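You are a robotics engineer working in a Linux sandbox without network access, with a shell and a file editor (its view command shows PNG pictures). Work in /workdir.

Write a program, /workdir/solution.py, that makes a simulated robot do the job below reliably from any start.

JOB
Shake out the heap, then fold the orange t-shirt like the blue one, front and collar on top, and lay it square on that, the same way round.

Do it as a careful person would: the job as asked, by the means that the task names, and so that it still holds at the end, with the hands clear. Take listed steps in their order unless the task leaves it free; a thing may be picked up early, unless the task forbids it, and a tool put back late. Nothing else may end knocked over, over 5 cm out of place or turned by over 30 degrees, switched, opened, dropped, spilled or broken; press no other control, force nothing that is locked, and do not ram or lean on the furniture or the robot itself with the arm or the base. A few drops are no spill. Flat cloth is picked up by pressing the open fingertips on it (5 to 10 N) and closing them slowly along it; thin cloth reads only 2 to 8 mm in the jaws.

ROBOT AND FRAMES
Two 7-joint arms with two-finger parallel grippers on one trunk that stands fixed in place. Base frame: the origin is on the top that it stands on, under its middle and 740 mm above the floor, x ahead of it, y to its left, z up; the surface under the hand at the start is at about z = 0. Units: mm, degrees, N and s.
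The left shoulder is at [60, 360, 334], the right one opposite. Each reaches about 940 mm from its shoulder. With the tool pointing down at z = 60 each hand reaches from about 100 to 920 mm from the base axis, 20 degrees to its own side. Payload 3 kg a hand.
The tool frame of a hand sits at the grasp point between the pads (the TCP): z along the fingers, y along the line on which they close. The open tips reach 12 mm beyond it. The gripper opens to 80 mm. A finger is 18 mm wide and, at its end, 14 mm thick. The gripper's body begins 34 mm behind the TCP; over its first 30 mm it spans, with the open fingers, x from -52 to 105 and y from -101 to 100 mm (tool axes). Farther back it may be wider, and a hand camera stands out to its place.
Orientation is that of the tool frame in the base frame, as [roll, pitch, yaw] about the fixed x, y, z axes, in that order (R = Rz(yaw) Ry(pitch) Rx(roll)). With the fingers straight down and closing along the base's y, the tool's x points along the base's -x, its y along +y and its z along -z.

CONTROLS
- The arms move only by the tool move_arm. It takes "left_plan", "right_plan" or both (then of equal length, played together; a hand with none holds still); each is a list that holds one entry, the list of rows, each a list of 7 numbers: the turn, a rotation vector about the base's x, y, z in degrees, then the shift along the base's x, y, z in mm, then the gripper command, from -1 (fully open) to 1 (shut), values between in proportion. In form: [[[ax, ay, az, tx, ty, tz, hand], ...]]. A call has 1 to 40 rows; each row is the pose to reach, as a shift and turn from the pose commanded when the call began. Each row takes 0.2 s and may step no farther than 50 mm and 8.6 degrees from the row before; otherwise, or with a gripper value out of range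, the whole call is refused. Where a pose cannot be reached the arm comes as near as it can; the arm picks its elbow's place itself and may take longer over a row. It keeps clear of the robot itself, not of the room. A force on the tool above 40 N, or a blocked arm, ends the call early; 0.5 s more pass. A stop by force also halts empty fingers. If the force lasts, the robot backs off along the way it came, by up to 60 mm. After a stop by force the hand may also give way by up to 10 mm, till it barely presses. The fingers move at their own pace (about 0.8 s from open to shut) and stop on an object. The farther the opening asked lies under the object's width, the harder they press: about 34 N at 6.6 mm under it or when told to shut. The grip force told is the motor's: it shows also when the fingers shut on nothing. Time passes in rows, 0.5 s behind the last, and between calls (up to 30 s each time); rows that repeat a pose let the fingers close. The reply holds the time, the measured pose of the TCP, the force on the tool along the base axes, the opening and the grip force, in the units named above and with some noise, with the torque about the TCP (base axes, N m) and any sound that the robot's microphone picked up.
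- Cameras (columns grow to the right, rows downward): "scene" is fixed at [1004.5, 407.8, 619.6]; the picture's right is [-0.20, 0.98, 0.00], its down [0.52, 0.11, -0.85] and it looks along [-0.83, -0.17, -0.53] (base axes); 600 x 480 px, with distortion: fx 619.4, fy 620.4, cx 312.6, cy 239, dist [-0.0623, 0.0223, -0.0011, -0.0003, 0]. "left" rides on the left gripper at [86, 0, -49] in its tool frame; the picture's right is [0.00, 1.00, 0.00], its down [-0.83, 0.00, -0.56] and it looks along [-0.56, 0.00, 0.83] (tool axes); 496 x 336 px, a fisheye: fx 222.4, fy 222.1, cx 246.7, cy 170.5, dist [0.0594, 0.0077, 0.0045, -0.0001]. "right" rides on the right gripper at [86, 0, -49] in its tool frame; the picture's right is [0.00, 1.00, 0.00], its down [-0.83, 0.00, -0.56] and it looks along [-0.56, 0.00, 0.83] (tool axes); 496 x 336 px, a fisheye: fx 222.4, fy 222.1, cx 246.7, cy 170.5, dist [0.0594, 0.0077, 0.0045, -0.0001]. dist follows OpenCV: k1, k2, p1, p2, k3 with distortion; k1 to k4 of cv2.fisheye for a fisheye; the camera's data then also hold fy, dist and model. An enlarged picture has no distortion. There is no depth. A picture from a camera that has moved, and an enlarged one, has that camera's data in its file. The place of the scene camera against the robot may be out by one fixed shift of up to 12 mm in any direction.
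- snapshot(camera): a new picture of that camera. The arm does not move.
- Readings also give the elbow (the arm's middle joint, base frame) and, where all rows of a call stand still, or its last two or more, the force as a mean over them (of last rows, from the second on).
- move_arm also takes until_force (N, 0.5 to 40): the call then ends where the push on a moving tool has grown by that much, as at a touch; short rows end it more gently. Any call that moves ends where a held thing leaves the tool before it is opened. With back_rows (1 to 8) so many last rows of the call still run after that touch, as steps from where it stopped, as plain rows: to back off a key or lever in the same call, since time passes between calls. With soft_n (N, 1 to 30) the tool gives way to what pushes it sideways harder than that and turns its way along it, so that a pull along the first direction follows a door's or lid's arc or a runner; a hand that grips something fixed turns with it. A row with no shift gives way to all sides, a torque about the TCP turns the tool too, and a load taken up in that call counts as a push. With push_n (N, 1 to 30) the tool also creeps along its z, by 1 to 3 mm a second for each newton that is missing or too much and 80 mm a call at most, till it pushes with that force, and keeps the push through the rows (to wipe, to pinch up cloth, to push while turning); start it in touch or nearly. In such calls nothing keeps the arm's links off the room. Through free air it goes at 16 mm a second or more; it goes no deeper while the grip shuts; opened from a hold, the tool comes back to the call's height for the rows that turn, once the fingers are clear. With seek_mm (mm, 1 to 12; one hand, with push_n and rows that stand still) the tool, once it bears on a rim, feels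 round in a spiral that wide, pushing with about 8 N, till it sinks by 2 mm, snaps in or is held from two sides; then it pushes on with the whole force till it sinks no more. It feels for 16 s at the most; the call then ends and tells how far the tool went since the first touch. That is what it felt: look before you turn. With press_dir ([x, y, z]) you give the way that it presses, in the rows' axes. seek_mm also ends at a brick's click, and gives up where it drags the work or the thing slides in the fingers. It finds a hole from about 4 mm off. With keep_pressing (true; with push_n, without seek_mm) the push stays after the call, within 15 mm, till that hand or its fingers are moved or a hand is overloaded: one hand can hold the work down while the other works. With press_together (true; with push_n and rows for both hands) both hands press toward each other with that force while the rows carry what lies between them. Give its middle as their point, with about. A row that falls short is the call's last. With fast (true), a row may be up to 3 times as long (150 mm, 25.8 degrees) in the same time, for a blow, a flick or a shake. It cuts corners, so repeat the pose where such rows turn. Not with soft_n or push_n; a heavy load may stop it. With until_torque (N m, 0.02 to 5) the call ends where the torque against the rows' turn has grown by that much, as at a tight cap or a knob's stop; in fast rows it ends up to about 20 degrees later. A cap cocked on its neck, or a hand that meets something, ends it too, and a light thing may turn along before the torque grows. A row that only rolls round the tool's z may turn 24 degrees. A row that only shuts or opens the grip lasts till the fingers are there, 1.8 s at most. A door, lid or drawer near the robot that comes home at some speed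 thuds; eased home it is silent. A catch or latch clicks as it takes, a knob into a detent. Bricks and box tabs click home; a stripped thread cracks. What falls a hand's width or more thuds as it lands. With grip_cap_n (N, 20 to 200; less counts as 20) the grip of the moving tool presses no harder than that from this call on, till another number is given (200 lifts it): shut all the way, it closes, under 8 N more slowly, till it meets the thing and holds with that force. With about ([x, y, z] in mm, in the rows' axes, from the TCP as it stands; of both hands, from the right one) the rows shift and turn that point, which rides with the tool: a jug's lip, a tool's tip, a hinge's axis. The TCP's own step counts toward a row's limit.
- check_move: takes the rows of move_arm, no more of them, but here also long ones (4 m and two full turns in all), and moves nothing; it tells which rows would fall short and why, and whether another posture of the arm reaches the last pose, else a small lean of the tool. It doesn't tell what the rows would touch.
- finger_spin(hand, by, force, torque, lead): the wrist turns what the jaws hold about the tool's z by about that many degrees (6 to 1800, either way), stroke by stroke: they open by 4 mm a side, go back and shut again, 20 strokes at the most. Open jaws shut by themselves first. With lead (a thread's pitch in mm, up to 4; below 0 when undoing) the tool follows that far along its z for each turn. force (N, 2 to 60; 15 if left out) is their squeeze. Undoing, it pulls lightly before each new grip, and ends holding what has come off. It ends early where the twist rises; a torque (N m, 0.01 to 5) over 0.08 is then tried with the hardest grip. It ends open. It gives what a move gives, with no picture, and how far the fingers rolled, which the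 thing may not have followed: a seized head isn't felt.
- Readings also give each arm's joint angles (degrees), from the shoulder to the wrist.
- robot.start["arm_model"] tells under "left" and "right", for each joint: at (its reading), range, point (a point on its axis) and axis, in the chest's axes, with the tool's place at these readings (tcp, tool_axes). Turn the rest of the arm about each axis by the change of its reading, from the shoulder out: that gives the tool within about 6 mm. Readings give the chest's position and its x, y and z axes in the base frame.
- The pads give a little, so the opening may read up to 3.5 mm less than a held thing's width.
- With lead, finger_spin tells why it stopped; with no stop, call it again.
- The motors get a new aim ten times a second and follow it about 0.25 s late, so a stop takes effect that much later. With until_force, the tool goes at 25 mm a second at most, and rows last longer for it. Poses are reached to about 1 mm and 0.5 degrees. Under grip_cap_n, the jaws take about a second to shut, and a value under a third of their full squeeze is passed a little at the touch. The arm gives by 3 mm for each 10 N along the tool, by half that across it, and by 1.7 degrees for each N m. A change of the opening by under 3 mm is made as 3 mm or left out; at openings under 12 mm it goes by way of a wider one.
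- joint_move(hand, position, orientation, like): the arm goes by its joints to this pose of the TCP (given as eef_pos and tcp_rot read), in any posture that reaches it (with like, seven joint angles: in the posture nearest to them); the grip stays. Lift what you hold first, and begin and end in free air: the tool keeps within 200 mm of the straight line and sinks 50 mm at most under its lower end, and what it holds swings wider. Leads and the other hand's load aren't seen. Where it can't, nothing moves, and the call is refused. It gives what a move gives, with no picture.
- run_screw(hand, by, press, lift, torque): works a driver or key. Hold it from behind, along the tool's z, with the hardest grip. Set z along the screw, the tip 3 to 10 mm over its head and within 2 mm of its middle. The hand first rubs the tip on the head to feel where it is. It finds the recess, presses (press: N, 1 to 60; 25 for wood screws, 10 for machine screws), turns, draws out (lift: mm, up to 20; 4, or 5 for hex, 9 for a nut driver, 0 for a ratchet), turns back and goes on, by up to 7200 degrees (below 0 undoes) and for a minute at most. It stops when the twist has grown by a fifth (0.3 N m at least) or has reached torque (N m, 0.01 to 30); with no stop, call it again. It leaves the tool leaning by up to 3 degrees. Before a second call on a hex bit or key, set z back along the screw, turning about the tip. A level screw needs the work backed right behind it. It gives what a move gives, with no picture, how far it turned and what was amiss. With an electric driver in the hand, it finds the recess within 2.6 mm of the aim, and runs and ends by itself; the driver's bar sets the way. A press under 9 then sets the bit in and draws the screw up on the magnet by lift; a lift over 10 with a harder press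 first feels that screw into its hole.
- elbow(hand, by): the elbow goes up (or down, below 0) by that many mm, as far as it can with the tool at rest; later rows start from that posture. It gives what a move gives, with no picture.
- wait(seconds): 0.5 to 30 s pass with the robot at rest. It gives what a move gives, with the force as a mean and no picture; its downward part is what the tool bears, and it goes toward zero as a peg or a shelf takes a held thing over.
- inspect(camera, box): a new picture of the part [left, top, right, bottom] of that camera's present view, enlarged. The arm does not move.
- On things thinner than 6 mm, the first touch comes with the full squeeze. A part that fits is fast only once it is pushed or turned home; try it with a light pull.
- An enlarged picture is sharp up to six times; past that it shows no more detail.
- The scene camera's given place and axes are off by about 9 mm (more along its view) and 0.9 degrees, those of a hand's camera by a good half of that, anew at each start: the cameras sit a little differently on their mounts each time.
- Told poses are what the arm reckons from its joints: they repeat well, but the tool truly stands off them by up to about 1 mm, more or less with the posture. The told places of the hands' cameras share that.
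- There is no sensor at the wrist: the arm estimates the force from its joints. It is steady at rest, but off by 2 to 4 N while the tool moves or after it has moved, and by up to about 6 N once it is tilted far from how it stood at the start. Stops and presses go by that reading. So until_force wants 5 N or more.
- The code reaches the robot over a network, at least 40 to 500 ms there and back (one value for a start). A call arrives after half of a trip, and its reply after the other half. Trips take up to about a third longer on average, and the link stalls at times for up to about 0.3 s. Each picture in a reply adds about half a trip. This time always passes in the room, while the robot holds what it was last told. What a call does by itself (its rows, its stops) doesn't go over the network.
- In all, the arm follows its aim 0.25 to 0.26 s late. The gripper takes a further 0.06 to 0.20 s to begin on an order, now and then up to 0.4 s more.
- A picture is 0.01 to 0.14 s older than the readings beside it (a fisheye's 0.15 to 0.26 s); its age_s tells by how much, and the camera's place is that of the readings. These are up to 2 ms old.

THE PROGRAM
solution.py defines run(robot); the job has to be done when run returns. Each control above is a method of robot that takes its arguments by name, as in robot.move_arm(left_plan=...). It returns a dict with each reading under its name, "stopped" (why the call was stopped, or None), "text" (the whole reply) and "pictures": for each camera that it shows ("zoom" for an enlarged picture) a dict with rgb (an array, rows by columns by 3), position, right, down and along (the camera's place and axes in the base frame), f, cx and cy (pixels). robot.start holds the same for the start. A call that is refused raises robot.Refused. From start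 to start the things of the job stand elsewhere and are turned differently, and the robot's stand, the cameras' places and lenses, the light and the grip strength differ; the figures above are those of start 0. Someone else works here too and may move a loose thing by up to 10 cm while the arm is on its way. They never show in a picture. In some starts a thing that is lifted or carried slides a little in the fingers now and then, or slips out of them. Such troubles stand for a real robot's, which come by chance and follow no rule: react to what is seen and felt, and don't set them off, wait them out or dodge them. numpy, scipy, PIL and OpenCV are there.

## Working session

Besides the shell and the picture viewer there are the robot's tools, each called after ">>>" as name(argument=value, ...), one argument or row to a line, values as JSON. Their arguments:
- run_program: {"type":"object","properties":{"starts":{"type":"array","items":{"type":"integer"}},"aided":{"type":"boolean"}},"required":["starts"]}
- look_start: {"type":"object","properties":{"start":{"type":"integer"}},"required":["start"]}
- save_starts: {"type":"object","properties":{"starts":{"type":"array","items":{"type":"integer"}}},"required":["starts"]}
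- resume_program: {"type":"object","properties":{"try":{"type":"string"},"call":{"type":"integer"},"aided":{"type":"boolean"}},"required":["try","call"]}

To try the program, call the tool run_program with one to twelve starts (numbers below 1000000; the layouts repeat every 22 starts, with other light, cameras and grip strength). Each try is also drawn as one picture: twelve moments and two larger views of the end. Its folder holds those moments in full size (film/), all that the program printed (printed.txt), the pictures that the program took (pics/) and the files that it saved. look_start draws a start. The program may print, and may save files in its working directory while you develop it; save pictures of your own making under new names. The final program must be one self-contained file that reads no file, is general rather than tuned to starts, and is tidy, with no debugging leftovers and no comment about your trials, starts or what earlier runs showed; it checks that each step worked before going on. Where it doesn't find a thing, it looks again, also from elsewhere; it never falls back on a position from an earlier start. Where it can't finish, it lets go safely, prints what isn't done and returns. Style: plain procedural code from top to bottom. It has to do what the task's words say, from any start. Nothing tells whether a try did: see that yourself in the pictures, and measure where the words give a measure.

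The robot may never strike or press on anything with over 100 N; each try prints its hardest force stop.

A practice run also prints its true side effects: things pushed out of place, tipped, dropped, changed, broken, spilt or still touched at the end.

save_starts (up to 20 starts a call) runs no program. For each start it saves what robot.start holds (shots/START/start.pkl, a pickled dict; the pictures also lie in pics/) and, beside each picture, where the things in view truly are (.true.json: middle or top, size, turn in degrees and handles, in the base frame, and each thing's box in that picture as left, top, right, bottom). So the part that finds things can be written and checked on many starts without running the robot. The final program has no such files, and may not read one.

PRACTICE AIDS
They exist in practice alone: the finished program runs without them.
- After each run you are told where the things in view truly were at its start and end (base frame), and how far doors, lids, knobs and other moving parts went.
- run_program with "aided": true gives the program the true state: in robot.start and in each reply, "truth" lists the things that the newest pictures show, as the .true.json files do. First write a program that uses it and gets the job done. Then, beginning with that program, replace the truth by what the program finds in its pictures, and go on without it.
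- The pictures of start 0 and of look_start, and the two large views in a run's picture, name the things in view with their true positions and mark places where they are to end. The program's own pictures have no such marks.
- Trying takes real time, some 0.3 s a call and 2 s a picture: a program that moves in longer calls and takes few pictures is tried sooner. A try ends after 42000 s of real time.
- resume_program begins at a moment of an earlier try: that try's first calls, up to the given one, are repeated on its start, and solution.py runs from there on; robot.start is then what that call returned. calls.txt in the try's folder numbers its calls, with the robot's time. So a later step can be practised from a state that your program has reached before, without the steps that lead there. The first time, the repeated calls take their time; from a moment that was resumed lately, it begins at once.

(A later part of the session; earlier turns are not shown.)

```bash
cd /workdir && cat dev/parts/6_fold.py; cat dev/hooks.py
```

```text
# ---------------------------------------------------------------- folding

def widths(shirt, frame, places):
    """How far the cloth reaches to the left and to the right at these places of its length."""
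    return np.array([[edge_along(shirt, frame, t, 1j * side) for t in places] for side in (1, -1)])


def top_of(shirt, lay):
    """The frame of a shirt that was laid by its hem, and whether it lies flat."""
    model = pattern(TOP + [-165 + 170j, -175 + 143j, -330 + 143j])
    model = part_of(model, (abs(model[0].imag) < 110) | (model[0].real < -180))
    _, frame = best_fit(shirt, model, lay[1] * heading(np.arange(-6, 7, 2)))
    shoulders = matched(shirt["edge"], model, frame)[model[0].real > -58].mean()
    return frame, shoulders > 0.55 and widths(shirt, frame, (-90, -120)).max(1).min() > 155


def pair(left, right, z=0):
    """Poses of the two shut hands at these places."""
    return holding(HANDS, (left + right) / 2, z, pair_angle(left - right), abs(left - right))


def page_turn(start, goal, last, rise):
    """Places and heights along a half circle that ends so high above what lies at the goal."""
    sweep = np.linspace(0, np.pi, 7)[1:]
    z = np.interp(sweep, [0, np.pi], [height(start, 5) + 18, height(goal) + last]) + min(0.39 * abs(goal - start), rise) * np.sin(sweep)
    return start + (goal - start) * (1 - np.cos(sweep)) / 2, z


def turn_flap(choices, inward):
    """Pinches an edge and turns it inward like a page. False if there is no room for that.

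    A choice is a cost and one move (start, goal, lean) for each hand that takes part.
    """
    best = (-np.inf, None, None)
    for cost, moves in sorted(choices, key=lambda c: c[0]):
        if best[0] > 5 - cost:
            break
        for hands, *angles in itertools.product((HANDS, HANDS[::-1]), *[pair_angle(inward * np.array([1j, -1j]))] * len(moves)):
            grips, ways, effort = {}, {}, 0
            for h, angle, (start, goal, lean) in zip(hands, angles, moves):
                yaw = angle - 90 - 90 * SIDE[h]
                lean *= 1 if (lean / heading(yaw)).real > 0 else 0.6
                grips[h], ways[h] = pose(start, 0, yaw, lean), pose(*page_turn(start, goal, 30, 60), yaw, lean)
                effort += abs(angle - 90) / 50 + awkward(h, start) / 20 + abs(start - SHOULDER[h]) / 100
            spare = min(pinch_room(grips, 28, inward), room(ways).min(), 20)
            if spare > -5:
                best = max(best, (spare - 5 * over(-spare) - cost - effort / len(moves), grips, ways), key=lambda c: c[0])
    _, grips, ways = best
    if grips is None:
        return False
    pinch(grips, 28, inward)
    go(ways)
    check_hold(grips)
    let_go(grips, inward, 30, 8, 15)
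    return True


def fold_side(shirt, frame, side):
    """Folds a side across the back by its sleeve and its corner of the hem, or draws a folded sleeve farther in.

    A sleeve that looks short has a pleat in it, and one beside the pile has to climb it: both go the farther.
    """
    inward, sleeves = -1j * side * frame[1], []
    reaches, opposite = np.min([widths(shirt, frame, CHEST + off)[::side] for off in (-8, 8)], 0)
    line = FOLD_LINE + 5 * (opposite.max() < 135)
    for along, reach in zip(CHEST, reaches):
        for short in (0, 18, 36) if reach > 180 else (0, -10) if reaches.max() > 135 else (18, 30, 0):
            aside = reach - 32 - short
            if reaches.max() > 135:
                far = 2 * (aside + 2 - line) + 0.35 * over(217 - reach) + 0.25 * height(place(frame, along))
                cost = 0.5 * abs(short) + over(abs(along + 90) - 15)
            else:
                far, cost = 2 * (reach + 6 - line), 0.2 * abs(short - 18)
            start = place(frame, along + 1j * side * aside)
            cost += reaches.max() - reach + 2 * over(outside(scene["table"], start) + 40)
            if reach > 0.85 * reaches.max():
                sleeves.append((cost, start, start + far * (inward + 0.04 * frame[1])))
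    hem = near_end(shirt, frame, [110 * side], 34)[0].real
    aside = min(edge_along(shirt, frame, hem, 1j * side), 150) - 32
    choices = [(cost + 60, [(*sleeve, 0)]) for cost, *sleeve in sleeves]
    if hem < -270 and aside > 95:
        corner = place(frame, hem + 1j * side * np.array([aside, 2 * HEM_LINE - aside]))
        choices += [(cost + lean / 4, [(*sleeve, lean * frame[1]), (*corner, 0)]) for cost, *sleeve in sleeves for lean in (0, 20)]
    return turn_flap(choices, inward)


def fold_corner(shirt, frame, side, hem):
    """Lays a corner of the hem toward the hem's middle."""
    corner = outermost(shirt, frame, hem + 40 + 130j * side, unit(-0.6 + 1j * side), 90)
    start = corner + 34 * just_inside(shirt, corner)[1]
    goal = place(frame, hem + 22 + 1j * (10 * side + local(frame, corner).imag / 4))
    return turn_flap([(up, [(start + up * frame[1], goal + up * frame[1], 0)]) for up in (0, 15, 30)], -1j * side * frame[1])


def near_end(shirt, frame, asides, inset):
    """Places in the frame, at these distances from its middle, so far inside the end that is toward the robot."""
    return np.array([1j * s - 100 + inset - edge_along(shirt, frame, 1j * s - 100, -1) for s in asides])


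def slope_length(frame):
    """How much longer than it looks from above the shirt is for lying with its neck on the pile."""
    return 0.3 * height(frame[0])


def fold_hem(shirt, frame, hem):
    """Pinches the hem's ends, with the flaps that lie on them, and lays it up to the collar."""
    choices, crease = [], slope_length(frame) - HALF
    for inset in range(30, 106, 15):
        left, right = widths(shirt, frame, hem + inset + np.array([-10, 0, 10])).mean(1)
        for shift in (0, -6, 6):
            span = max(left + right - 34, 124)
            ends = hem + inset + 1j * ((left - right) / 2 + shift + np.array([0.5, -0.5]) * span)
            start, goal = place(frame, np.array([ends.mean(), 2 * crease - hem - inset - 14 + 1j * shift]))
            grips = pair(*place(frame, ends))
            ways = holding(HANDS, *page_turn(start, goal, 38, 150), pair_angle(1j * frame[1]), span + 2)
            spare = min(pinch_room(grips, 28, frame[1]), room(ways).min(), 4)
            choices.append((5 * spare - inset - 2 * abs(shift), spare, grips, ways))
    _, spare, grips, ways = max(choices, key=lambda c: c[0])
    if spare < -8:
        raise RuntimeError("the hem is out of reach")
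    pinch(grips, 28, frame[1])
    go(ways)
    check_hold(HANDS)
    let_go(HANDS, frame[1], 28)
    scene["shirt"] = place(frame, -100)


def turn_over(shirt, frame):
    """Clamps the folded shirt's fold with both hands, lifts it and lays it front up on the pile.

    One finger of each hand stands on the shirt, the other on the table behind it. The hands keep their distance
    and, where they can, their roll, so that the cloth between them stays smooth.
    """
    if off_pile(frame[0]) > 0:
        follow_pile([view_of(scene["pile"][0])])
    left, right = widths(shirt, frame, (55 - HALF, 70 - HALF)).mean(1)
    asides = (left - right) / 2 + np.array([1, -1]) * (np.clip((left + right) / 2 - 14, 62, GRIP_ASIDE) - 8)
    ends = near_end(shirt, frame, asides, 0) + [8j, -8j]
    size = slope_length(frame) - ends.real.mean() - 2
    span, angle = abs(ends[0] - ends[1]), pair_angle((ends[0] - ends[1]) * frame[1])
    start, inward = place(frame, ends.mean() + 38), heading(angle - 90)
    grips = {h: grip + pose(0, 0, 0, -6 * inward) for h, grip in holding(HANDS, start, 0, angle, span, ROLLS).items()}
    first, last = pinch_room(grips, 46, inward), room(lay_way(scene["pile"], size, span, ROLLS[..., None])).min(-1)
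    change = abs(ROLLS[..., None] - ROLLS[:, None]).sum(0)
    cost = (over(10 - first) ** 2 + ROLLS.max(0))[:, None] + over(10 - last) ** 2 + 12 * change + luck(10, change.shape)
    first, last = np.unravel_index(cost.argmin(), cost.shape)
    pinch({h: grip[first] for h, grip in grips.items()}, 46, inward, 3.5, 25)
    scene["lay"] = None, None
    up = holding(HANDS, start + inward * np.array([0, 22, 34]), np.array([70, 140, size + 55]), angle, span + 3, ROLLS[:, first])
    ways = lay_way(scene["pile"], size, span, ROLLS[:, last])
    share = np.linspace(0.25, 1, 4)
    middle = start + 34 * inward * (1 - share) + share * (flat(ways["left"][0] + ways["right"][0]) / 2 - start)
    rolls = ROLLS[:, [first]] * (1 - share) + ROLLS[:, [last]] * share
    there = holding(HANDS, middle, ways["left"][0, 2], angle + share * (ways["right"][0, 3] - angle), span + 3, rolls)
    go({h: np.vstack([up[h], there[h]]) for h in HANDS})
    follow_pile([corrected(p) for p in snap(HANDS)])
    scene["shirt"] = scene["pile"][0]
    go(lay_way(scene["pile"], size, span, ROLLS[:, last]))
    check_hold(HANDS)
    go({h: now[h] + pose(0, 0, 0, opening=15) for h in HANDS}, anyway=True)
    let_go(HANDS, -scene["pile"][1], 50, 12, 25)
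    scene["lay"] = "folded", None


def squared(shirt, frame):
    """The frame, set anew on the top and the middle of a shirt whose sides are folded in."""
    top = np.mean([edge_along(shirt, frame, aside - 100, 1) for aside in (40j, -40j)]) - 100
    left, right = np.median(widths(shirt, frame, np.arange(-50, -171, -15)), 1)
    return place(frame, top + 0.5j * (left - right)), frame[1]


def fold(shirt, frame):
    """Does the next fold of the shirt that lies face down in this frame. False if it no longer lends itself to that."""
    end = np.median(near_end(shirt, frame, (-35, 0, 35), 0).real)
    reaches = widths(shirt, frame, CHEST)
    scene["folds"] += 1
    if end > -140 or np.median(reaches, 1).min() < 45 or scene["folds"] > 9:
        return False
    wide = [side for side, reach in zip((1, -1), reaches) if (reach + np.clip(reaches.sum(0) - 175, 0, 14)).max() > 118]
    if end < -250 and scene["folds"] <= 4 and any(fold_side(shirt, frame, side) for side in wide):
        return True
    if reaches.sum(0).max() > 210:
        return False
    if end > -250:
        turn_over(shirt, frame)
        return True
    hem = widths(shirt, frame, end + np.arange(15, 90, 10)).max(1)
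    flared = [side for side, reach in zip((1, -1), hem) if reach > 98 + 10 * scene["corners"]]
    if scene["corners"] < 2 and any([fold_corner(shirt, frame, side, end) for side in flared]):
        scene["corners"] += 1
    else:
        frame = squared(shirt, frame)
        scene["lay"] = "face down", frame
        fold_hem(shirt, frame, np.median(near_end(shirt, frame, (-50, -35, 35, 50), 0).real))
    return True


def side_places(shirt, frame):
    """How far from the frame's origin the shirt's four sides run, and how far their outermost points reach."""
    sides = frame[1] * 1j ** np.arange(4)[:, None]
    reaches, facing = ((shirt["edge"][0] - frame[0]) / sides).real, (shirt["edge"][1] / sides).real
    return np.nanmedian(np.where(facing > 0.7 * facing.max(1, keepdims=True), reaches, np.nan), 1), reaches.max(1)


def folded_frame(shirt):
    """The frame in the middle of the folded shirt, square to its sides."""
    chords = unit(np.roll(shirt["edge"][0], 10) - shirt["edge"][0]) / scene["pile"][1]
    frame = shirt["middle"], scene["pile"][1] * unit((chords**4).mean()) ** 0.25
    return place(frame, side_places(shirt, frame)[0] @ 1j ** np.arange(4) / 2), frame[1]


def faults(shirt, frame, slack):
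    """What is amiss with the folded shirt in this frame, by more than slack."""
    runs, reaches = side_places(shirt, frame)
    size, edges = reaches - FOLDED_BOX, side_places(shirt, scene["pile"])[1] - FOLDED_BOX
    if not face_up(shirt, frame[0]):
        return ["its front is not on top"]
    collar = local(frame, shirt["print"].mean()) + PRINT - reaches[0]
    excess = {"its size differs from the blue one's": abs(size[:2] + size[2:]).max() - 21,
              "a part of it sticks out": (reaches - runs).max() - 16,
              "its collar is out of place": max(abs(collar.real), abs(collar.imag)) - 17,
              "it lies askew": 2 * (abs(np.angle(frame[1] / scene["pile"][1], deg=True)) - 8),
              "it lies off the pile's edges": max(abs(edges).max() - 21, shirt["blue beside"] / 40 - 10)}
    return [fault for fault, amount in excess.items() if amount > slack]


def keep_folded(shirt, pile_below):
    """Checks the folded shirt; True if it is to stay so. From then on, it tells where the pile is that it hides.

    pile_below is the pile's frame within the shirt's, once the shirt has been kept.
    """
    frame = folded_frame(shirt)
    if pile_below:
        scene["pile"] = place(frame, pile_below[0]), frame[1] * pile_below[1]
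    scene["faults"] = faults(shirt, frame, 8 if pile_below else 0)
    if scene["faults"] and now["reply"]["time"] < LAST_START:
        print("folding it anew:", "; ".join(scene["faults"]))
        scene["lay"] = None, None
        return False
    scene["lay"] = "folded", (local(frame, scene["pile"][0]), scene["pile"][1] / frame[1])
    return True


# ---------------------------------------------------------------- the job

def advance():
    """Does the next step: with the shirt in a hand, or else after a look at it. True once no step is left to do."""
    if shut_hands():
        return pass_on(shut_hands()[0])
    shirt = look() if scene["shirt"] is not None else None
    if shirt is None:
        scene["shirt"] = survey(now["dice"].uniform(-12, 12) if "camera_error" in scene else 0)
        return False
    how, frame = scene["lay"] if scene["hitches"] < 3 or scene["lay"][0] == "folded" else (None, None)
    if how == "by two tips" and (grips := flat_hem(shirt, frame)):
        plan, needed = plan_hem_lay()
        if not push_pile(needed):
            lay_by_hem(*grips, *plan)
        return False
    if how == "by the hem":
        frame, lies_flat = top_of(shirt, frame)
        wrong_side = face_up(shirt, place(frame, -PRINT))
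        if wrong_side or not lies_flat:
            return take_sleeve(shirt, frame, wrong_side)
        how = "face down"
        scene.update(lay=(how, frame), folds=0, corners=0)
    if how == "face down" and fold(shirt, frame):
        return False
    if how == "folded" and keep_folded(shirt, frame):
        return not push_pile(scene.get("home", scene["pile"]))
    scene["faults"] = ["it is not folded"]
    needed = plan_hem_lay()[1]
    way_clear = off_pile(shirt["edge"][0] - np.linspace(0, needed[0] - scene["pile"][0], 8)[:, None]).min() > 15
    if scene["hitches"] or not way_clear or not push_pile(needed):
        take_tip(shirt, abs(shirt["edge"][0] - shirt["middle"]))
    return False


def run(robot):
    scene.clear()
    scene.update(shirt=None, lay=(None, None), hitches=0, faults=["it was not found"])
    now.clear()
    now.update(robot=robot, reply=robot.start, dice=np.random.default_rng(0))
    take_bearings(HANDS)
    finished = False
    while not finished and scene["hitches"] < 8 and now["reply"]["time"] < TIME_LIMIT:
        try:
            finished = advance()
            scene["hitches"] = 0
        except (RuntimeError, robot.Refused) as hitch:
            print("step broken off:", hitch)
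            scene["hitches"] += 1
            recover(scene["hitches"] < 2)
    if not finished:
        recover(False)
    if scene["faults"]:
        print("Not done with the orange t-shirt:", "; ".join(scene["faults"]))
    else:
        print("The orange t-shirt lies folded on the blue one.")
    if "home" in scene and abs(scene["home"][0] - scene["pile"][0]) > 2 * PILE_SLACK:
        print("Not done: the pile is not back in its place.")


# ======== dev hooks
import os, time, pickle, traceback
_T0 = time.time(); _N = [0]
_MOCK = os.environ.get("MOCKDIR")
LIMIT = float(os.environ.get("LIMIT", 620))
def say(*a):
    with open("log.txt", "a") as f: f.write(" ".join(map(str, a)) + "\n")
print = say
def _c(p): return f"({p.real:.0f},{p.imag:.0f})"
def _f(fr): return _c(fr[0]) + f"@{np.angle(fr[1], deg=True):.0f}"
def _t(): return f"t={now['reply']['time']:.0f} c={_V.get('calls')}"
def _wrap(name, after=None, before=None):
    f = globals()[name]
    def g(*a, **k):
        try: before and before(*a, **k)
        except Exception: say("HOOK", traceback.format_exc()[-300:])
        r = f(*a, **k)
        try: after and after(r, *a, **k)
        except Exception: say("HOOK", traceback.format_exc()[-300:])
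        return r
    globals()[name] = g
_V = {"tag": "start", "tries": []}
def _tag(t): return lambda *a, **k: _V.update(tag=t)
def _save():
    if "im" in _V: cv2.imwrite(_V["name"], _V["im"][::-1, ::-1, ::-1])
def _px(p): q = (np.asarray(p) - _V["o"]) / 1.5; return np.stack([q.imag, q.real], -1).round().astype("i4")
def _dots(P, c):
    for q in _px(P): cv2.circle(_V["im"], tuple(map(int, q)), 0, c)
def _truth(key):
    return [t for t in _V.get("truth") or [] if key in t["name"]]
def _after_follow(r, pics):
    _V["pic"] = pics[0]
    if len(pics) > 1: _shot("hang"); say("   hang", _true_in((np.mean([flat(now[h]) for h in HANDS]), 1j * unit(flat(now["left"]) - flat(now["right"])))))
    if abs(_V.get("pile", 0) - scene["pile"][0]) > 4: say("   pile", _f(scene["pile"]), [(t["centre"], t.get("yaw")) for t in _truth("blue") + _truth("yellow")]); _V["pile"] = scene["pile"][0]
_wrap("follow_pile", _after_follow)
def _marks(sh):
    if sh: _dots(sh["edge"][0], (0, 255, 0))
    _dots(even_outline(place(scene["pile"], mirrored(FOLDED)))[0][::2], (255, 255, 255))
    if "last" in _V: _dots(place(_V["last"], np.r_[np.arange(-60, 61, 6) * 1j, -np.arange(0, 90, 6)]), (120, 120, 255))
    for t in _truth("orange"):
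        if "own_corners" in t:
            for k, q in enumerate(_px(flat(np.array(t["own_corners"] + [t["neck"]])))): cv2.putText(_V["im"], "o", (int(q[0]) - 4, int(q[1]) + 3), 0, 0.45, [(255, 0, 255), (255, 0, 255), (0, 0, 0), (0, 0, 0), (255, 255, 255)][k], 1)
    _save()
    if abs(_V.get("blue", 0) - (b := sum(flat(np.array(t["centre"])) for t in _truth("blue")))) > 3 and b: _V["blue"] = b; say("   blue at", _c(b), [t.get("yaw") for t in _truth("blue")])
def _after_look(sh, p, z=0):
    _N[0] += 1
    c = sh["middle"] if sh else p
    _V["o"] = c - 300 - 300j; g = _V["o"] + 1.5 * (np.arange(400)[:, None] + 1j * np.arange(400))
    _V["im"] = np.clip(np.exp(np.nan_to_num(from_above(_V["pic"], height(g) + 4, g))) * 1.4, 0, 255).astype("u1")
    _V["name"] = f"v_{_N[0]:02d}.png"
    pickle.dump({"pic": _V["pic"], "scene": dict(scene), "truth": _V.get("truth"), "last": _V.get("last"), "call0": _V.get("call0", 0), "now": {h: now[h] for h in HANDS}}, open(f"s_{_N[0]:02d}.pkl", "wb"))
    _marks(sh)
    say(f"L{_N[0]} {_t()} real={time.time()-_T0:.0f} step={_V['tag']}", sh and f"mid {_c(sh['middle'])} area {area(sh['mask'])/1000:.0f} print {len(sh['print'])*CELL**2:.0f} whole {sh['whole']} held {shut_hands()}")
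_wrap("glance", _after_look)
def _after_fit(r, sh, model, dirs):
    if r[0] > 0.62: _dots(place(r[1], model[0]), (80, 200, 255)); _save()
    say(f"   fit {len(model[0])} {r[0]:.2f} {_f(r[1])}")
_wrap("best_fit", _after_fit)
_wrap("top_of", lambda r, sh, lay: say("   top", _f((local(lay, r[0][0]), r[0][1] / lay[1])), r[1], widths(sh, r[0], (-60, -90, -120)).astype(int).tolist()))
def _before_pinch(grips, opening, inward=0, *a):
    if "im" in _V:
        for h, g in grips.items():
            d = 1j * heading(g[3]) * opening / 2; m = flat(g) - inward * opening / 2
            cv2.line(_V["im"], *[tuple(map(int, q)) for q in _px([m - d, m + d])], (255, 255, 0) if h == "left" else (0, 255, 255), 2)
        _save()
    _V["tries"] = []
def _hands(hs): return " ".join(f"{h[0]}{now[h][:6].round().astype(int).tolist()} op {now['reply'][h+'_opening']}" for h in hs)
_wrap("pinch", lambda r, grips, *a, **k: say("   pinch", _t(), _hands(grips), *_V["tries"]), _before_pinch)
def _after_go(r, ways, speed=45, may_stop=False, **k):
    R = now["reply"]
    if may_stop:
        h = list(ways)[0]; _V["tries"].append(f"[z{R[h+'_eef_pos'][2]} F{R[h+'_wrist_force'][2]:.0f}{' STOP' if R['stopped'] else ''}" if "until_force" in k else f"{R[h+'_opening']}{' STOP' if R['stopped'] else ''}]")
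    for h in ways:
        if not _MOCK:
            e = np.linalg.norm(arm_balls(h, now[h])[0][len(HAND_BALLS)] - R[h + "_elbow"])
            if e > 130 and abs(e - _V.get("e", 0)) > 30: _V["e"] = e; say("   elbow off", h, round(e), now[h].round().tolist(), R[h + "_joint angles"])
            q5 = R[h + "_joint angles"][4]
            if abs(q5) > 50 and abs(q5 - _V.get("q5" + h, 0)) > 25: _V["q5" + h] = q5; say("   wrist off", h, now[h].round().tolist(), R[h + "_joint angles"])
_wrap("go", _after_go)
def _after_best(r, hands, frame, laid, cost, drop, span=0, halt=999):
    _V["best"] = part_of(frame, r[0]), laid[r[0]], span, "hem" if halt < 999 else "line" if len(hands) == 1 else "tips"
_wrap("best_lay", _after_best)
def _after_lay(r, ways):
    fr, laid, span, tag = _V["best"]; _V["last"] = fr; _V["tag"] = tag
    say("   laid", tag, _f(fr), laid, f"span {span:.0f} off pile {off_pile(fr[0]):.0f}", _t(), _hands(ways))
def _after_tips(r, *a):
    lay, sh = r
    _N[0] += 1
    _V["o"] = place(lay, -70) - 300 - 300j; g = _V["o"] + 1.5 * (np.arange(400)[:, None] + 1j * np.arange(400))
    a, b = (from_above(corrected(p), height(g) + 4, g) for p in _V["snap"])
    _V["im"] = np.clip(np.exp(np.nan_to_num(np.where(local(lay, g)[..., None].imag > 0, a, b))) * 1.4, 0, 255).astype("u1")
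    _V["name"] = f"v_{_N[0]:02d}.png"
    pickle.dump({"pics": _V["snap"], "scene": dict(scene), "frame": lay, "truth": _V.get("truth"), "now": {h: now[h] for h in HANDS}}, open(f"m_{_N[0]:02d}.pkl", "wb"))
    _marks(sh)
    say(f"L{_N[0]} {_t()} real={time.time()-_T0:.0f} step=held", sh and f"area {area(sh['mask'])/1000:.0f} print {len(sh['print'])*CELL**2:.0f}", _true_in(lay))
_wrap("snap", lambda r, hs: _V.update(snap=r))
_wrap("flat_hem", lambda r, *a: r and say("   flat hem")); _wrap("take_sleeve", None, lambda sh, fr, c: say("   sleeve, crosswise", c))
_wrap("shake_and_lay", _after_lay)
_wrap("fold_side", None, _tag("sleeve")); _wrap("fold_corner", None, _tag("corner")); _wrap("fold_hem", None, _tag("half")); _wrap("turn_over", None, _tag("folded"))
def _shot(tag):
    if _MOCK or not _V.get("film"): return
    p = np.mean([now[h][:3] for h in shut_hands()], 0) - [0, 0, 120] if shut_hands() else in_space(scene["shirt"], 40)
    c = _V["scenecam"]; x, y, d = (p - c["position"]) @ camera_axes(c); r = min(c["f"] * (200 if shut_hands() else 160) / abs(d), 299)
    u, v = np.clip(c["cx"] + c["f"] * x / d, r, 600 - r), np.clip(c["cy"] + c["f"] * y / d, min(r, 240), 480 - min(r, 240))
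    try: z = now["robot"].inspect(camera="scene", box=[max(0, int(u - r)), max(0, int(v - r)), min(600, int(u + r)), min(480, int(v + r))])["pictures"]["zoom"]["rgb"]
    except now["robot"].Refused: return
    _V["k"] = _V.get("k", 0) + 1; cv2.imwrite(f"x_{_V['k']:02d}{tag}.png", z[..., ::-1])
_wrap("turn_over", lambda *a: _shot("done"))
def _after_push(r, goal):
    if r: _V["tag"] = "pushed"; _V["pile"] = 0; say("   pushed", _t(), "goal", _f(goal), "thought", _f(scene["pile"]), _hands(HANDS))
_wrap("push_pile", _after_push)
_wrap("let_go", None, lambda hs, *a, **k: say("   release", _t(), _hands(hs)))
_wrap("recover", None, lambda k: say("   recover", _t(), _hands(HANDS), _V.get("tries", "")) or _V.update(tag=_V["tag"].rstrip("X") + "X"))
_wrap("survey", lambda r, *a: say("survey", _t(), r, "pile" in scene and (_f(scene["pile"]), round(scene["pile_top"]), scene["table"][1].round().tolist(), scene["camera_error"].round(1).tolist())))
def _true_in(fr):
    return [np.round(np.c_[local(fr, flat(P)).real, local(fr, flat(P)).imag, P[:, 2]]).astype(int).tolist() for P in [np.array(t["own_corners"] + [t["neck"], t["centre"]]) for t in _truth("orange") if "own_corners" in t]]
def _shape_in(fr):
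    return [(np.round(np.c_[local(fr, flat(P)).real, local(fr, flat(P)).imag, P[:, 2]]).astype(int).tolist(), t["top_z"], t["lies_open"]) for t in _truth("orange") for P in [np.array(t["corners"])]]
_wrap("fold", None, lambda sh, fr: say("   widths", widths(sh, fr, range(-60, -361, -30)).astype(int).tolist(), _true_in(fr)))
def _after_folded(r, sh, fr, slack):
    runs, reaches = side_places(sh, fr)
    say("   folded", r or "OK", "size", (reaches[:2] + reaches[2:]).round(), "jut", (reaches - runs).round(), "edges", (side_places(sh, scene["pile"])[1] - FOLDED_BOX).round(), "at", _f((local(scene["pile"], fr[0]), fr[1] / scene["pile"][1])), "print", len(sh["print"]) and _c(local(fr, sh["print"].mean())))
    say("   true", _true_in(scene["pile"]), _shape_in(scene["pile"]), [(t["centre"], t.get("yaw")) for t in _truth("blue")], _f(scene["pile"]))
    if not _MOCK:
        z = now["robot"].inspect(camera=_V["pic"]["hand"], box=[178, 60, 318, 200])["pictures"]["zoom"]["rgb"]
        cv2.imwrite(f"z_{_N[0]:02d}.png", z[..., ::-1])
_wrap("faults", _after_folded)
def _before_adv():
    if now["reply"]["time"] - now["robot"].start["time"] > LIMIT + 140 * (scene["lay"][0] in ("by the hem", "face down", "folded", "carried")): raise SystemExit
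_wrap("advance", None, _before_adv)
_run = run
class _Spy:
    def __init__(s, r): s.r = r; s.start = r.start; s.Refused = r.Refused; _V["calls"] = 0
    def __getattr__(s, name):
        def f(**k):
            try: out = getattr(s.r, name)(**k)
            except s.Refused as e: say("   REFUSED", name, str(e)[:160], k.get("position", "")); raise
            _V["calls"] += 1
            if "short" in out.get("text", ""): say("   TEXT", out["text"][max(0, out["text"].index("short") - 60):][:260].replace("\n", " "))
            if name == "snapshot": _V["truth"] = out.get("truth")
            return out
        return f
def run(robot):
    if "scene" in robot.start.get("pictures", {}): _V["scenecam"] = robot.start["pictures"]["scene"]; _V["film"] = True
    try: _run(_Spy(robot))
    except SystemExit: say("time limit")
    except Exception: say(traceback.format_exc()[-900:])
    say("end", _t(), f"real={time.time()-_T0:.0f}")
_go = go
def go(*a, **k):
    try: return _go(*a, **k)
    except RuntimeError as e:
        if "no room" in str(e):
            hs, m = now["m"][0]; i, j = np.unravel_index(m.argmin(), m.shape)
            say("   NOROOM", (["arms"] + [h + x for h in hs for x in ("near", "far", "twist", "wristpole", "base", "trunk", "pile")])[i], round(m.min()), f"row {j}/{m.shape[1]}", [f.name for f in traceback.extract_stack() if f.name not in ("g", "go")][-3:])
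        raise
_wrap("lay_by_tips", _after_tips)
```

```bash
cd /workdir && ls; ls tries | tail -3; ls tries/069* | head -30; cat dev/st.py; cat dev/ed.py
```

```text
__pycache__
all.py
brief.sh
build.sh
bystep.py
cm.py
dev
fold.py
fold2.py
fold3.py
hang.py
held.py
last.sh
lib0.py
mockall.sh
pics
pilemove.py
res.py
runs
sheet.py
sheet2.py
shots
show.sh
show2.sh
solution.py
start0
v1.py
xs.py
xv.py
zv.py
# helpers to replay perception on saved looks
import pickle,sys,glob,re,numpy as np,cv2
src=open('/workdir/dev/core.py').read().replace("    return np.min(np.broadcast_arrays(*margins), 0)","    now['m']=(list(poses),np.array(np.broadcast_arrays(*margins))); return np.min(np.broadcast_arrays(*margins), 0)")
exec(src)
def why(j=None):
    hs,m=now['m']; m=m.reshape(len(m),-1) if j is None else m[:,j].reshape(len(m),-1); i,k=np.unravel_index(m.argmin(),m.shape)
    return (["arms"]+[h+x for h in hs for x in ("near","far","twist","wristpole","base","trunk","pile")])[i]+f"@{k} {m.min():.0f}"
def load(T,s,n):
    d=pickle.load(open(f'/workdir/runs/{T}_start{s}/s_{n:02d}.pkl','rb')); scene.clear(); scene.update(d['scene']); d['pic'].setdefault('shut',False); now.update(d.get('now') or {h:PARK[h] for h in HANDS})
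    d['shirt']=find_shirt(from_above(d['pic'],height(GRID)+4))
    t=[t for t in d['truth'] or [] if 'orange' in t['name'] and 'own_corners' in t]
    d['P']=flat(np.array(t[0]['own_corners']+[t[0]['neck']])) if t else None
    return d
def looks(Ts,steps):
    for T in Ts:
        for f in sorted(glob.glob(f'/workdir/runs/{T}_start*/log.txt')):
            s=f.split('start')[-1].split('/')[0]
            for m in re.finditer(r'^L(\d+) .*step=(\w+)(.*)',open(f).read(),re.M):
                if m[2] in steps: yield T,s,int(m[1]),m[2],m[3]
def sub(f,a,b):
    f='/workdir/dev/parts/'+f if not f.startswith('/') else f
    import glob; f=glob.glob(f+'*')[0]
    s=open(f).read(); assert s.count(a)==1,(f,a,s.count(a)); open(f,'w').write(s.replace(a,b))
def between(f,a,b,new):
    import glob; f=glob.glob('/workdir/dev/parts/'+f+'*')[0]
    s=open(f).read(); assert s.count(a)==1,(a,s.count(a)); i=s.index(a); j=s.index(b,i+1) if b else len(s); open(f,'w').write(s[:i]+new+s[j:])ls: cannot access 'tries': No such file or directory
ls: cannot access 'tries/069*': No such file or directory
```

```bash
cd /workdir && ls -d runs/069*; cut -c1-260 runs/069_start1277/log.txt | grep -n -i -E "push|broken|recover|survey|pile|blue at" | head -40
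```

```text
runs/069_start1277
runs/069_start1279
runs/069_start1281
runs/069_start1282
runs/069_start1284
runs/069_start1286
runs/069_start1288
runs/069_start1290
runs/069_start1291
runs/069_start1293
runs/069_start1294
runs/069_start1295
1:survey t=22 c=15 (382.187235841082-399.9207523245985j) ('(188,-559)@148', 44, [371.0, 257.0, 404.0, 697.0], [[1.8, 1.8, 3.7, -0.1, -0.2, 0.1], [3.9, -0.6, 0.3, -0.6, -0.2, 0.0]])
2:   pile (186,-563)@147 []
5:   laid line (277,49)@112 270 span 0 off pile 470 t=57 c=26 r[380, -200, 150, 112, 0, 0] op 3.5
6:   blue at (181,-566) [58.0]
9:   laid tips (335,0)@0 150 span 355 off pile 464 t=82 c=36 l[185, 128, 155, -90, 17, -6] op 3.4 r[185, -128, 155, 90, 17, 6] op 3.5
13:   laid tips (335,0)@0 150 span 355 off pile 464 t=106 c=48 l[185, 128, 155, -90, 17, -6] op 3.2 r[185, -128, 155, 90, 17, 6] op 3.4
20:   pile (262,-447)@147 [([258.0, -446.0, 30.0], 57.0), ([250.0, -449.0, 10.0], 55.0)]
21:   pushed t=144 c=66 goal (492,-277)@147 thought (262,-447)@147 l[460, 571, 340, -50, 0, 0] op 34.2 r[335, -493, 442, -30, 25, -12] op 79.8
22:   pile (259,-439)@146 []
23:L6 t=150 c=69 real=1504 step=pushed mid (225,-25) area 59 print 0 whole True held []
26:   pile (305,-375)@157 [([303.0, -375.0, 30.0], 67.0), ([289.0, -385.0, 10.0], 66.0)]
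27:step broken off: stopped in row 14 (right hand): the force on the tool passed its limit at 40 N (the readings are from after the stop); the commanded pose is now the measured one
28:   recover t=165 c=76 l[460, 571, 340, -50, 0, 0] op 34.2 r[371, -402, 443, -15, 25, -6] op 53.0 ['[z15.7 F2', '[z15.3 F3', '[z20.2 F-0', '[z23.5 F3 STOP']
29:   pile (302,-368)@156 []
30:L7 t=171 c=80 real=1528 step=pushedX mid (225,-25) area 59 print 0 whole True held []
33:   pile (331,-306)@167 [([329.0, -306.0, 30.0], 77.0), ([321.0, -314.0, 10.0], 76.0)]
34:step broken off: stopped in row 14 (right hand): the force on the tool passed its limit at 40 N (the readings are from after the stop); the commanded pose is now the measured one
35:   recover t=186 c=87 l[460, 570, 340, -50, 0, 0] op 34.2 r[400, -332, 443, -15, 21, -6] op 53.0 ['[z15.7 F2', '[z15.3 F3', '[z20.2 F-0', '[z23.5 F3 STOP', '[z23.7 F3 STOP']
36:   pile (328,-301)@166 []
37:L8 t=191 c=91 real=1551 step=pushedX mid (225,-24) area 59 print 0 whole True held []
40:   pile (345,-233)@176 [([343.0, -233.0, 30.0], 86.0), ([341.0, -240.0, 10.0], 86.0)]
41:   pushed t=204 c=98 goal (492,-277)@166 thought (345,-233)@176 l[460, 570, 340, -50, 0, 0] op 34.2 r[409, -272, 443, -30, 19, -11] op 53.0
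42:   pile (342,-229)@175 []
43:L9 t=208 c=101 real=1592 step=pushed mid (224,-21) area 57 print 0 whole True held []
46:   laid line (324,54)@53 270 span 0 off pile 197 t=230 c=108 r[160, -160, 150, 52, 28, 10] op 4.2
47:   blue at (343,-233) [86.0]
50:   laid tips (320,30)@0 150 span 355 off pile 170 t=253 c=118 l[170, 158, 155, -90, 26, -9] op 3.5 r[170, -98, 155, 90, 11, 4] op 4.0
55:   laid tips (320,30)@0 150 span 339 off pile 170 t=283 c=130 l[170, 158, 155, -90, 26, -9] op 3.5 r[170, -98, 155, 90, 11, 4] op 4.0
61:   laid line (451,-51)@-45 270 span 0 off pile 108 t=324 c=147 l[260, 140, 150, -45, 6, -2] op 4.2
62:   pile (347,-228)@176 [([343.0, -233.0, 30.0], 86.0), ([341.0, -240.0, 10.0], 86.0)]
65:   laid tips (320,30)@0 150 span 355 off pile 172 t=352 c=157 l[170, 158, 155, -90, 26, -9] op 3.5 r[170, -98, 155, 90, 11, 4] op 3.4
69:   laid tips (320,30)@0 150 span 355 off pile 172 t=376 c=169 l[170, 158, 155, -90, 26, -9] op 3.7 r[170, -98, 155, 90, 11, 4] op 3.4
75:   pile (349,-258)@179 [([347.0, -258.0, 30.0], 88.0), ([343.0, -257.0, 10.0], 87.0)]
76:   pushed t=413 c=187 goal (492,-277)@176 thought (349,-258)@179 l[460, 570, 340, -50, 0, 0] op 33.8 r[382, -213, 442, 60, 11, 19] op 80.0
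77:   pile (349,-258)@179 []
78:L18 t=421 c=191 real=4744 step=pushed mid (225,27) area 57 print 1256 whole True held []
81:   pile (350,-274)@-178 [([349.0, -275.0, 30.0], 92.0), ([344.0, -274.0, 10.0], 92.0)]
82:   pushed t=438 c=199 goal (492,-277)@179 thought (350,-274)@-178 l[460, 570, 341, -50, 0, 0] op 33.8 r[384, -230, 442, 60, 11, 19] op 80.0
83:   pile (350,-274)@-178 [([349.0, -275.0, 30.0], 92.0)]
84:   blue at (349,-275) [92.0]
```

```bash
cd /workdir && cat dev/t7.py dev/t22.py dev/t23.py dev/t24.py dev/t25.py; cat res.py
```

```text
# hem-lay choice per layout, with pile slides
exec(open('/workdir/dev/st.py').read())
import time
SC=pickle.load(open('/workdir/dev/scenes_all.pkl','rb'))
now.update({h:PARK[h].copy() for h in HANDS})
lift=check_hold=let_go=follow_pile=view_of=lambda *a,**k: None
now['dice']=np.random.default_rng(0); now['reply']={'stopped':None}
def go(ways,*a,**k):
    if len(ways)==1:
        for h,w in ways.items(): now[h]=np.array(w,ndmin=2)[-1]
PU=[]; travel=lambda g: PU.extend(g.items())
PI=[]; pinch=lambda g,o,i=0,*a: PI.append(''.join(f"{h[0]}{g[h][3]:.0f}/{abs(lean_of(g[h])):.0f}" for h in g)+f":{pinch_room(g,o,i):.0f}")
K=[]; bl=best_lay
def best_lay(h,f,l,c,d,*a):
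    r=bl(h,f,l,c,d,*a); K.append((c[r[0]],d[r[0]])); return r
IM=[]
for L in sorted(SC):
    scene.clear(); scene.update(SC[L],lay=(None,None),hitches=0); P0=scene['pile']; PU.clear(); PI.clear()
    for n in range(8):
        t=time.time(); (fr,l,_),need=plan_hem_lay(); t=time.time()-t
        try:
            if not push_pile(need): break
        except RuntimeError as e: print(L,e); scene['pile']=need
    out=' '.join(h[0]+f'{g[3]:.0f}/{abs(lean_of(g)):.0f}/{abs(lean_of(leaned(h,g))-lean_of(g)):.0f}' for h,g in PU); P1=scene['pile']
    on=K[-1][1]>HEM_DROP
    top=(place(fr,10),fr[1]); e=-372+12*on
    hem=[pinch_room(holding(HANDS,place(top,i+e),0,pair_angle(1j*fr[1]),138),28,fr[1]).round() for i in (30,45,60)]
    waist=[f"{pinch_room({h:g+pose(0,0,0,-6*fr[1]) for h,g in holding(HANDS,place(top,s),0,pair_angle(1j*fr[1]),138,ROLLS).items()},46,fr[1]).max():.0f}" for s in (-142,)]
    poly=place(top,mirrored(TOP+SLEEVE+[e+143j,e])); q=(poly-GRID[0,0])/CELL
    sh={'mask':cv2.fillPoly(np.zeros(GRID.shape,'u1'),[np.c_[q.imag,q.real].round().astype('i4')],1)>0}
    t2=time.time(); [fold_side(sh,top,s) for s in (1,-1)]; t2=time.time()-t2
    flip=room(lay_way(P1,190,138,ROLLS[...,None])).min(-1).max().round(); PU.clear(); scene['lay']='folded',None
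    try:
        for n in range(8): push_pile(P0)
    except RuntimeError as e_: print(L,'back',e_)
    print(L,np.round(P0[0]),round(np.angle(P0[1],deg=True)),out,'->',np.round(P1[0]),round(np.angle(P1[1],deg=True)),' '.join(h[0]+f'{g[3]:.0f}/{abs(lean_of(g)):.0f}/{abs(lean_of(leaned(h,g))-lean_of(g)):.0f}' for h,g in PU),'neck',np.round(fr[0]),round(np.angle(fr[1],deg=True)),l,'cost',round(K[-1][0]),'ON'*int(on),'hem',*hem,'waist',*waist,'flip',flip,*PI,f'{t:.1f}s {t2:.1f}s')
    im=np.full((300,330,3),255,'u1'); px=lambda p: np.stack([165-np.imag(p)/3.6-20,290-np.real(p)/3.6-40],-1).round().astype('i4')
    g=(250-np.arange(300)[:,None])*3.6+1j*(145-np.arange(330))*3.6; im[outside(scene['table'],g)<0]=(225,200,160)
    cv2.fillPoly(im,[px(place(P1,mirrored(FOLDED)))],(80,120,220)); cv2.polylines(im,[px(place(P0,mirrored(FOLDED)))],True,(0,0,220),1)
    for c,r in ((0j,55),(60+360j,95),(60-360j,95)): cv2.circle(im,tuple(map(int,px(c))),int(r/3.6),(90,90,90),-1)
    cv2.polylines(im,[px(poly)],True,(220,70,0),1); cv2.polylines(im,[px(place(top,mirrored([0,76j,-175+76j,-175])))],True,(0,0,0),1)
    IM.append(cv2.putText(im,f'L{L} {l} c{K[-1][0]:.0f}',(3,14),0,.5,(0,0,0),1))
sys.path.insert(0,'/workdir'); from lib0 import grid; grid(IM,6)
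exec(open('/workdir/dev/st.py').read())
sys.path.insert(0,'/workdir'); from lib0 import grid
IM=[]
for T,s,n,step,rest in looks(sys.argv[1].split(','),('folded','pushed')):
    d=load(T,s,n)
    if scene['lay'][0]!='folded': continue
    pile=scene['pile']; z=scene['pile_top']+18
    sh=find_shirt(from_above(d['pic'],z))
    p,nr=local(pile,sh['edge'][0]),sh['edge'][1]/pile[1]
    long=np.roll(p,-5)-np.roll(p,5)
    a1=np.angle((nr**4).mean(),deg=True)/4; a2=np.angle((unit(long)**4).mean(),deg=True)/4
    q,m=p/heading(a2),nr/heading(a2); D=1j**np.arange(4)
    med=np.array([np.median((q/k).real[(m/k).real>.7]) for k in D]); mx=np.array([(q/k).real.max() for k in D]); mp=np.array([(p/k).real.max() for k in D])
    t=[t for t in d['truth'] or [] if 'orange' in t['name']]
    pr=local(pile,sh['print'].mean())/heading(a2)-1j*(med[1]-med[3])/2 if len(sh['print']) else 0
    print(s,n,step[:4],f'{a1:.0f} {a2:.0f} sq{abs((unit(long)**4).mean()):.2f}',med.round().astype(int),(mx-med).round().astype(int),mp.round().astype(int),f"fill {area(sh['mask'])/(med[0]+med[2])/(med[1]+med[3]):.2f}",np.round(pr),round(len(sh['print'])*6.25),round(sh['blue beside']),t and np.round(local(pile,flat(np.array(t[0]['corners'])))).tolist() if step=='folded' else '')
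    print("      ",faults(sh,folded_frame(sh),0),np.round(local(folded_frame(sh),sh["print"].mean())+45))
    if step=='folded':
        g=place(pile,(140-np.arange(280))[:,None]+1j*(125-np.arange(250))); im=np.clip(np.exp(np.nan_to_num(from_above(d['pic'],z,g)))*1.3,0,255).astype('u1')
        cv2.rectangle(im,(35,40),(215,240),(255,255,255),1); IM.append(cv2.putText(im,f'{s}:{n}',(3,14),0,.5,(255,255,255),1))
grid(IM,5)
exec(open('/workdir/dev/st.py').read())
import ast
for T,s,n,step,rest in looks(sys.argv[1].split(','),('folded',)):
    d0=load(T,s,n-1); fr=scene['lay'][1]; sh0=d0['shirt']; hn=height(fr[0])
    e=near_end(sh0,fr,(-60,60),0).real; P=local(fr,d0['P']) if d0['P'] is not None else np.zeros(5); tp=[edge_along(sh0,fr,a-100,1)-100 for a in (60j,-60j)]
    d=load(T,s,n); pile=scene['pile']; sh=find_shirt(from_above(d['pic'],scene['pile_top']+18))
    txt=open(f'/workdir/runs/{T}_start{s}/log.txt').read(); txt=txt[:txt.index(f'\nL{n} ')]
    rel=np.array([ast.literal_eval(x) for x in re.findall(r'[lr](\[.*?\])',re.findall(r'release.*',txt)[-1])],float)
    pl=re.findall(r'   pinch.*',txt)[-1]; ops=re.findall(r'op ([\d.]+)',pl)
    p,nr=local(pile,sh['edge'][0]),sh['edge'][1]/pile[1]; D=1j**np.arange(4)
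    a2=np.angle((unit(np.roll(p,-5)-np.roll(p,5))**4).mean(),deg=True)/4
    med=np.array([np.median((p/k).real[(nr/k).real>.7]) for k in D]); h=local(pile,flat(rel).mean())
    print(s,f'on {hn:.0f} neck {P[4].real:.0f} hem {P[:2].real.round()} top {tp} fold {e} turn {np.angle(-pile[1]/fr[1],deg=True):.0f} ops',*ops,f'| hands {h.real:.0f} tilt {(lean_of(rel).mean()/pile[1]).real:.0f} edges',med.round().astype(int),f'fold-hand {-med[2]-h.real:.0f} daisy',np.round(local(pile,sh['print'].mean())) if len(sh['print']) else None,f'ang {a2:.0f}')
# pushes without sideways drift, with real IK
exec(open('/workdir/dev/st.py').read())
sys.path.insert(0,'/workdir/dev'); import kin
SC=pickle.load(open('/workdir/dev/scenes_all.pkl','rb'))
now['dice']=np.random.default_rng(0); now['reply']={'stopped':None}
follow_pile=view_of=lambda *a,**k: None
Q={}
class R:
    Refused=KeyError
    def joint_move(hand,position,like,orientation):
        Q[hand],e,a,m=kin.ik(hand,np.array(position),Rotation.from_euler('xyz',orientation,degrees=True).as_matrix(),like,60); print('   jm',hand,Q[hand].round(),round(e),round(m)); raise ValueError
now['robot']=R
def travel(g):
    for h,p in g.items():
        now[h]=leaned(h,p)
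        try: swing(h,now[h])
        except ValueError: pass
def go(ways,speed=45,**k):
    for h,rows in rows_through(rows_through(ways,speed),speed*1.08).items():
        E=[]
        for r in rows:
            q0=Q[h]; Q[h],e,a,m=kin.ik(h,r[:3],turn_of(r).as_matrix(),Q[h]); E.append((e,-m,abs(Q[h]-q0).max()))
        now[h]=rows[-1]; print('      ',rows[-1].round(),Q[h].round(),np.max(E,0).round())
for L in map(int,sys.argv[2:]):
    now.update({h:PARK[h].copy() for h in HANDS})
    scene.clear(); scene.update(SC[L],lay=(None,None),hitches=0); P0=scene['pile']
    for back in (0,1):
        if back: scene['lay']='folded',None; print('BACK')
        for n in range(8):
            P=scene['pile']
            try:
                g=P0 if back else plan_hem_lay()[1]
                if not push_pile(g): break
            except RuntimeError as e: print(L,e,np.round(g[0])); break
            d=local(P,scene['pile'][0]); k=float(sys.argv[1]); d=d.real+1j*k*d.imag if abs(d.real)>abs(d.imag) else k*d.real+1j*d.imag
            scene['pile']=place(P,d),scene['pile'][1]; print(L,'pile',np.round(scene['pile'][0]),round(np.angle(scene['pile'][1],deg=True)),'goal',np.round(g[0]))
# smoke test: one advance() from every saved look, against a dummy robot
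exec(open('/workdir/dev/st.py').read())
import traceback,warnings,time
warnings.simplefilter('error',RuntimeWarning)
class R:
    class Refused(Exception): pass
    def rep():
        r={'stopped':None,'time':100}
        for h in HANDS: r.update({h+'_eef_pos':P[h][0].copy(),h+'_opening':max(P[h][2],4),h+'_tcp_rot':P[h][1].as_euler('xyz',degrees=True)})
        return r
    def move_arm(fast=False,until_force=None,**pl):
        for k,rows in pl.items():
            h=k[:-5]; rows=np.array(rows[0]); assert 1<=len(rows)<=40 and abs(rows[:,6]).max()<=1
            d=np.diff(np.vstack([np.zeros(7),rows]),axis=0); r=Rotation.from_rotvec(np.vstack([np.zeros(3),rows[:,:3]]),degrees=True)
            assert length(d[:,3:6]).max()<=50*(1+2*fast) and np.degrees((r[1:]*r[:-1].inv()).magnitude()).max()<=8.6*(1+2*fast)
            P[h]=[P[h][0]+rows[-1,3:6],r[-1]*P[h][1],40*(1-rows[-1,6])]
        return R.rep()
    def joint_move(hand,position,like,orientation): P[hand][:2]=np.array(position),Rotation.from_euler('xyz',orientation,degrees=True); return R.rep()
    def wait(seconds): return R.rep()
    def snapshot(camera): return {'pictures':{camera:PIC[camera] if len(shut_hands())==2 else d['pic']}}
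corrected=lambda p:p
CALLS=[]
for name in 'fold_side fold_corner fold_hem turn_over take_tip take_sleeve lay_by_hem lay_by_tips lay_in_line push_pile keep_folded'.split():
    def w(f,name):
        def g(*a,**k): CALLS.append(name); return f(*a,**k)
        return g
    globals()[name]=w(globals()[name],name)
for T,s,n,step,rest in looks(sys.argv[1].split(','),('start','line','tips','hem','sleeve','corner','half','folded','pushed')):
    if len(sys.argv)>2 and s not in sys.argv[2].split(','): continue
    d=load(T,s,n); CALLS.clear()
    PIC=dict(zip(HANDS,pickle.load(open(sorted(glob.glob(f'/workdir/runs/{T}_start{s}/m_*.pkl'))[0],'rb'))['pics']))
    P={h:[now[h][:3].copy(),turn_of(now[h]),now[h][6]] for h in HANDS}; now.update(robot=R,reply=R.rep(),dice=np.random.default_rng(0))
    try: r=advance()
    except RuntimeError as e: r=e
    except Exception: r=traceback.format_exc()[-500:]
    print(s,n,step,*CALLS,'->',r)
# res.py try:start:L ... [-- extra.py] : builds solution.py that resumes at those looks; prints the call numbers
import sys,pickle,re,subprocess,numpy as np,json,glob
args=sys.argv[1:]; extra=args[args.index('--')+1:] if '--' in args else []; args=args[:args.index('--')] if extra else args
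S={}
for a in args:
    t,st,L=a.split(':'); d=f'runs/{t}_start{st}'; s=pickle.load(open(f'{d}/s_{int(L):02d}.pkl','rb'))
    l=[l for l in open(d+'/log.txt') if l.startswith(f'L{L} ')][0]; c=int(re.search(r'c=(\d+)',l)[1])-1
    calls={int(x.split()[0]):x.split() for x in open(d+'/calls.txt')}; off=s.get('call0',0); c+=off
    assert calls[c][3]=='wait',calls[c]
    cam=json.load(open(sorted(glob.glob(f'runs/*_start{st}/pics/000_scene.json')+glob.glob(f'shots/{int(st)%22}/pics/*scene.json'))[0]))
    S[float(calls[c][1])]={'scene':s['scene'],'last':s['last'],'call':c,'cam':{k:cam[k] for k in('position','right','down','along','f','cx','cy')}}
    print(f'{t}_start{st} call {c}')
open('/tmp/res_snip.py','w').write(f'''
_S = pickle.loads({pickle.dumps(S)!r})
def run(robot):
    s = _S[min(_S, key=lambda t: abs(t - robot.start["time"]))]
    robot = _Spy(robot); _V.update(call0=s["call"], last=s["last"], scenecam=s["cam"], film=True, tag="resumed")
    scene.update(s["scene"]); now.update(robot=robot, reply=robot.start, dice=np.random.default_rng(0)); take_bearings(HANDS)
    try:
        experiment()
    except Exception: say(traceback.format_exc()[-900:])
    say("end", _t(), f"real={{time.time()-_T0:.0f}}")
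def experiment():
    while not advance(): pass
def again(z=540):
    """the look at which the try was resumed"""
    h = min(HANDS, key=lambda h: abs(flat(now[h]) - scene["shirt"]))
    picture = corrected(snap([h])[0]); follow_pile([picture])
    sh = find_shirt(from_above(picture, height(scene["shirt"]) + 18 if scene["lay"][0] == "folded" else height(GRID) + 4))
    _after_look(sh, scene["shirt"])
    return sh
''')
subprocess.run(['./build.sh','/tmp/res_snip.py']+extra)
```

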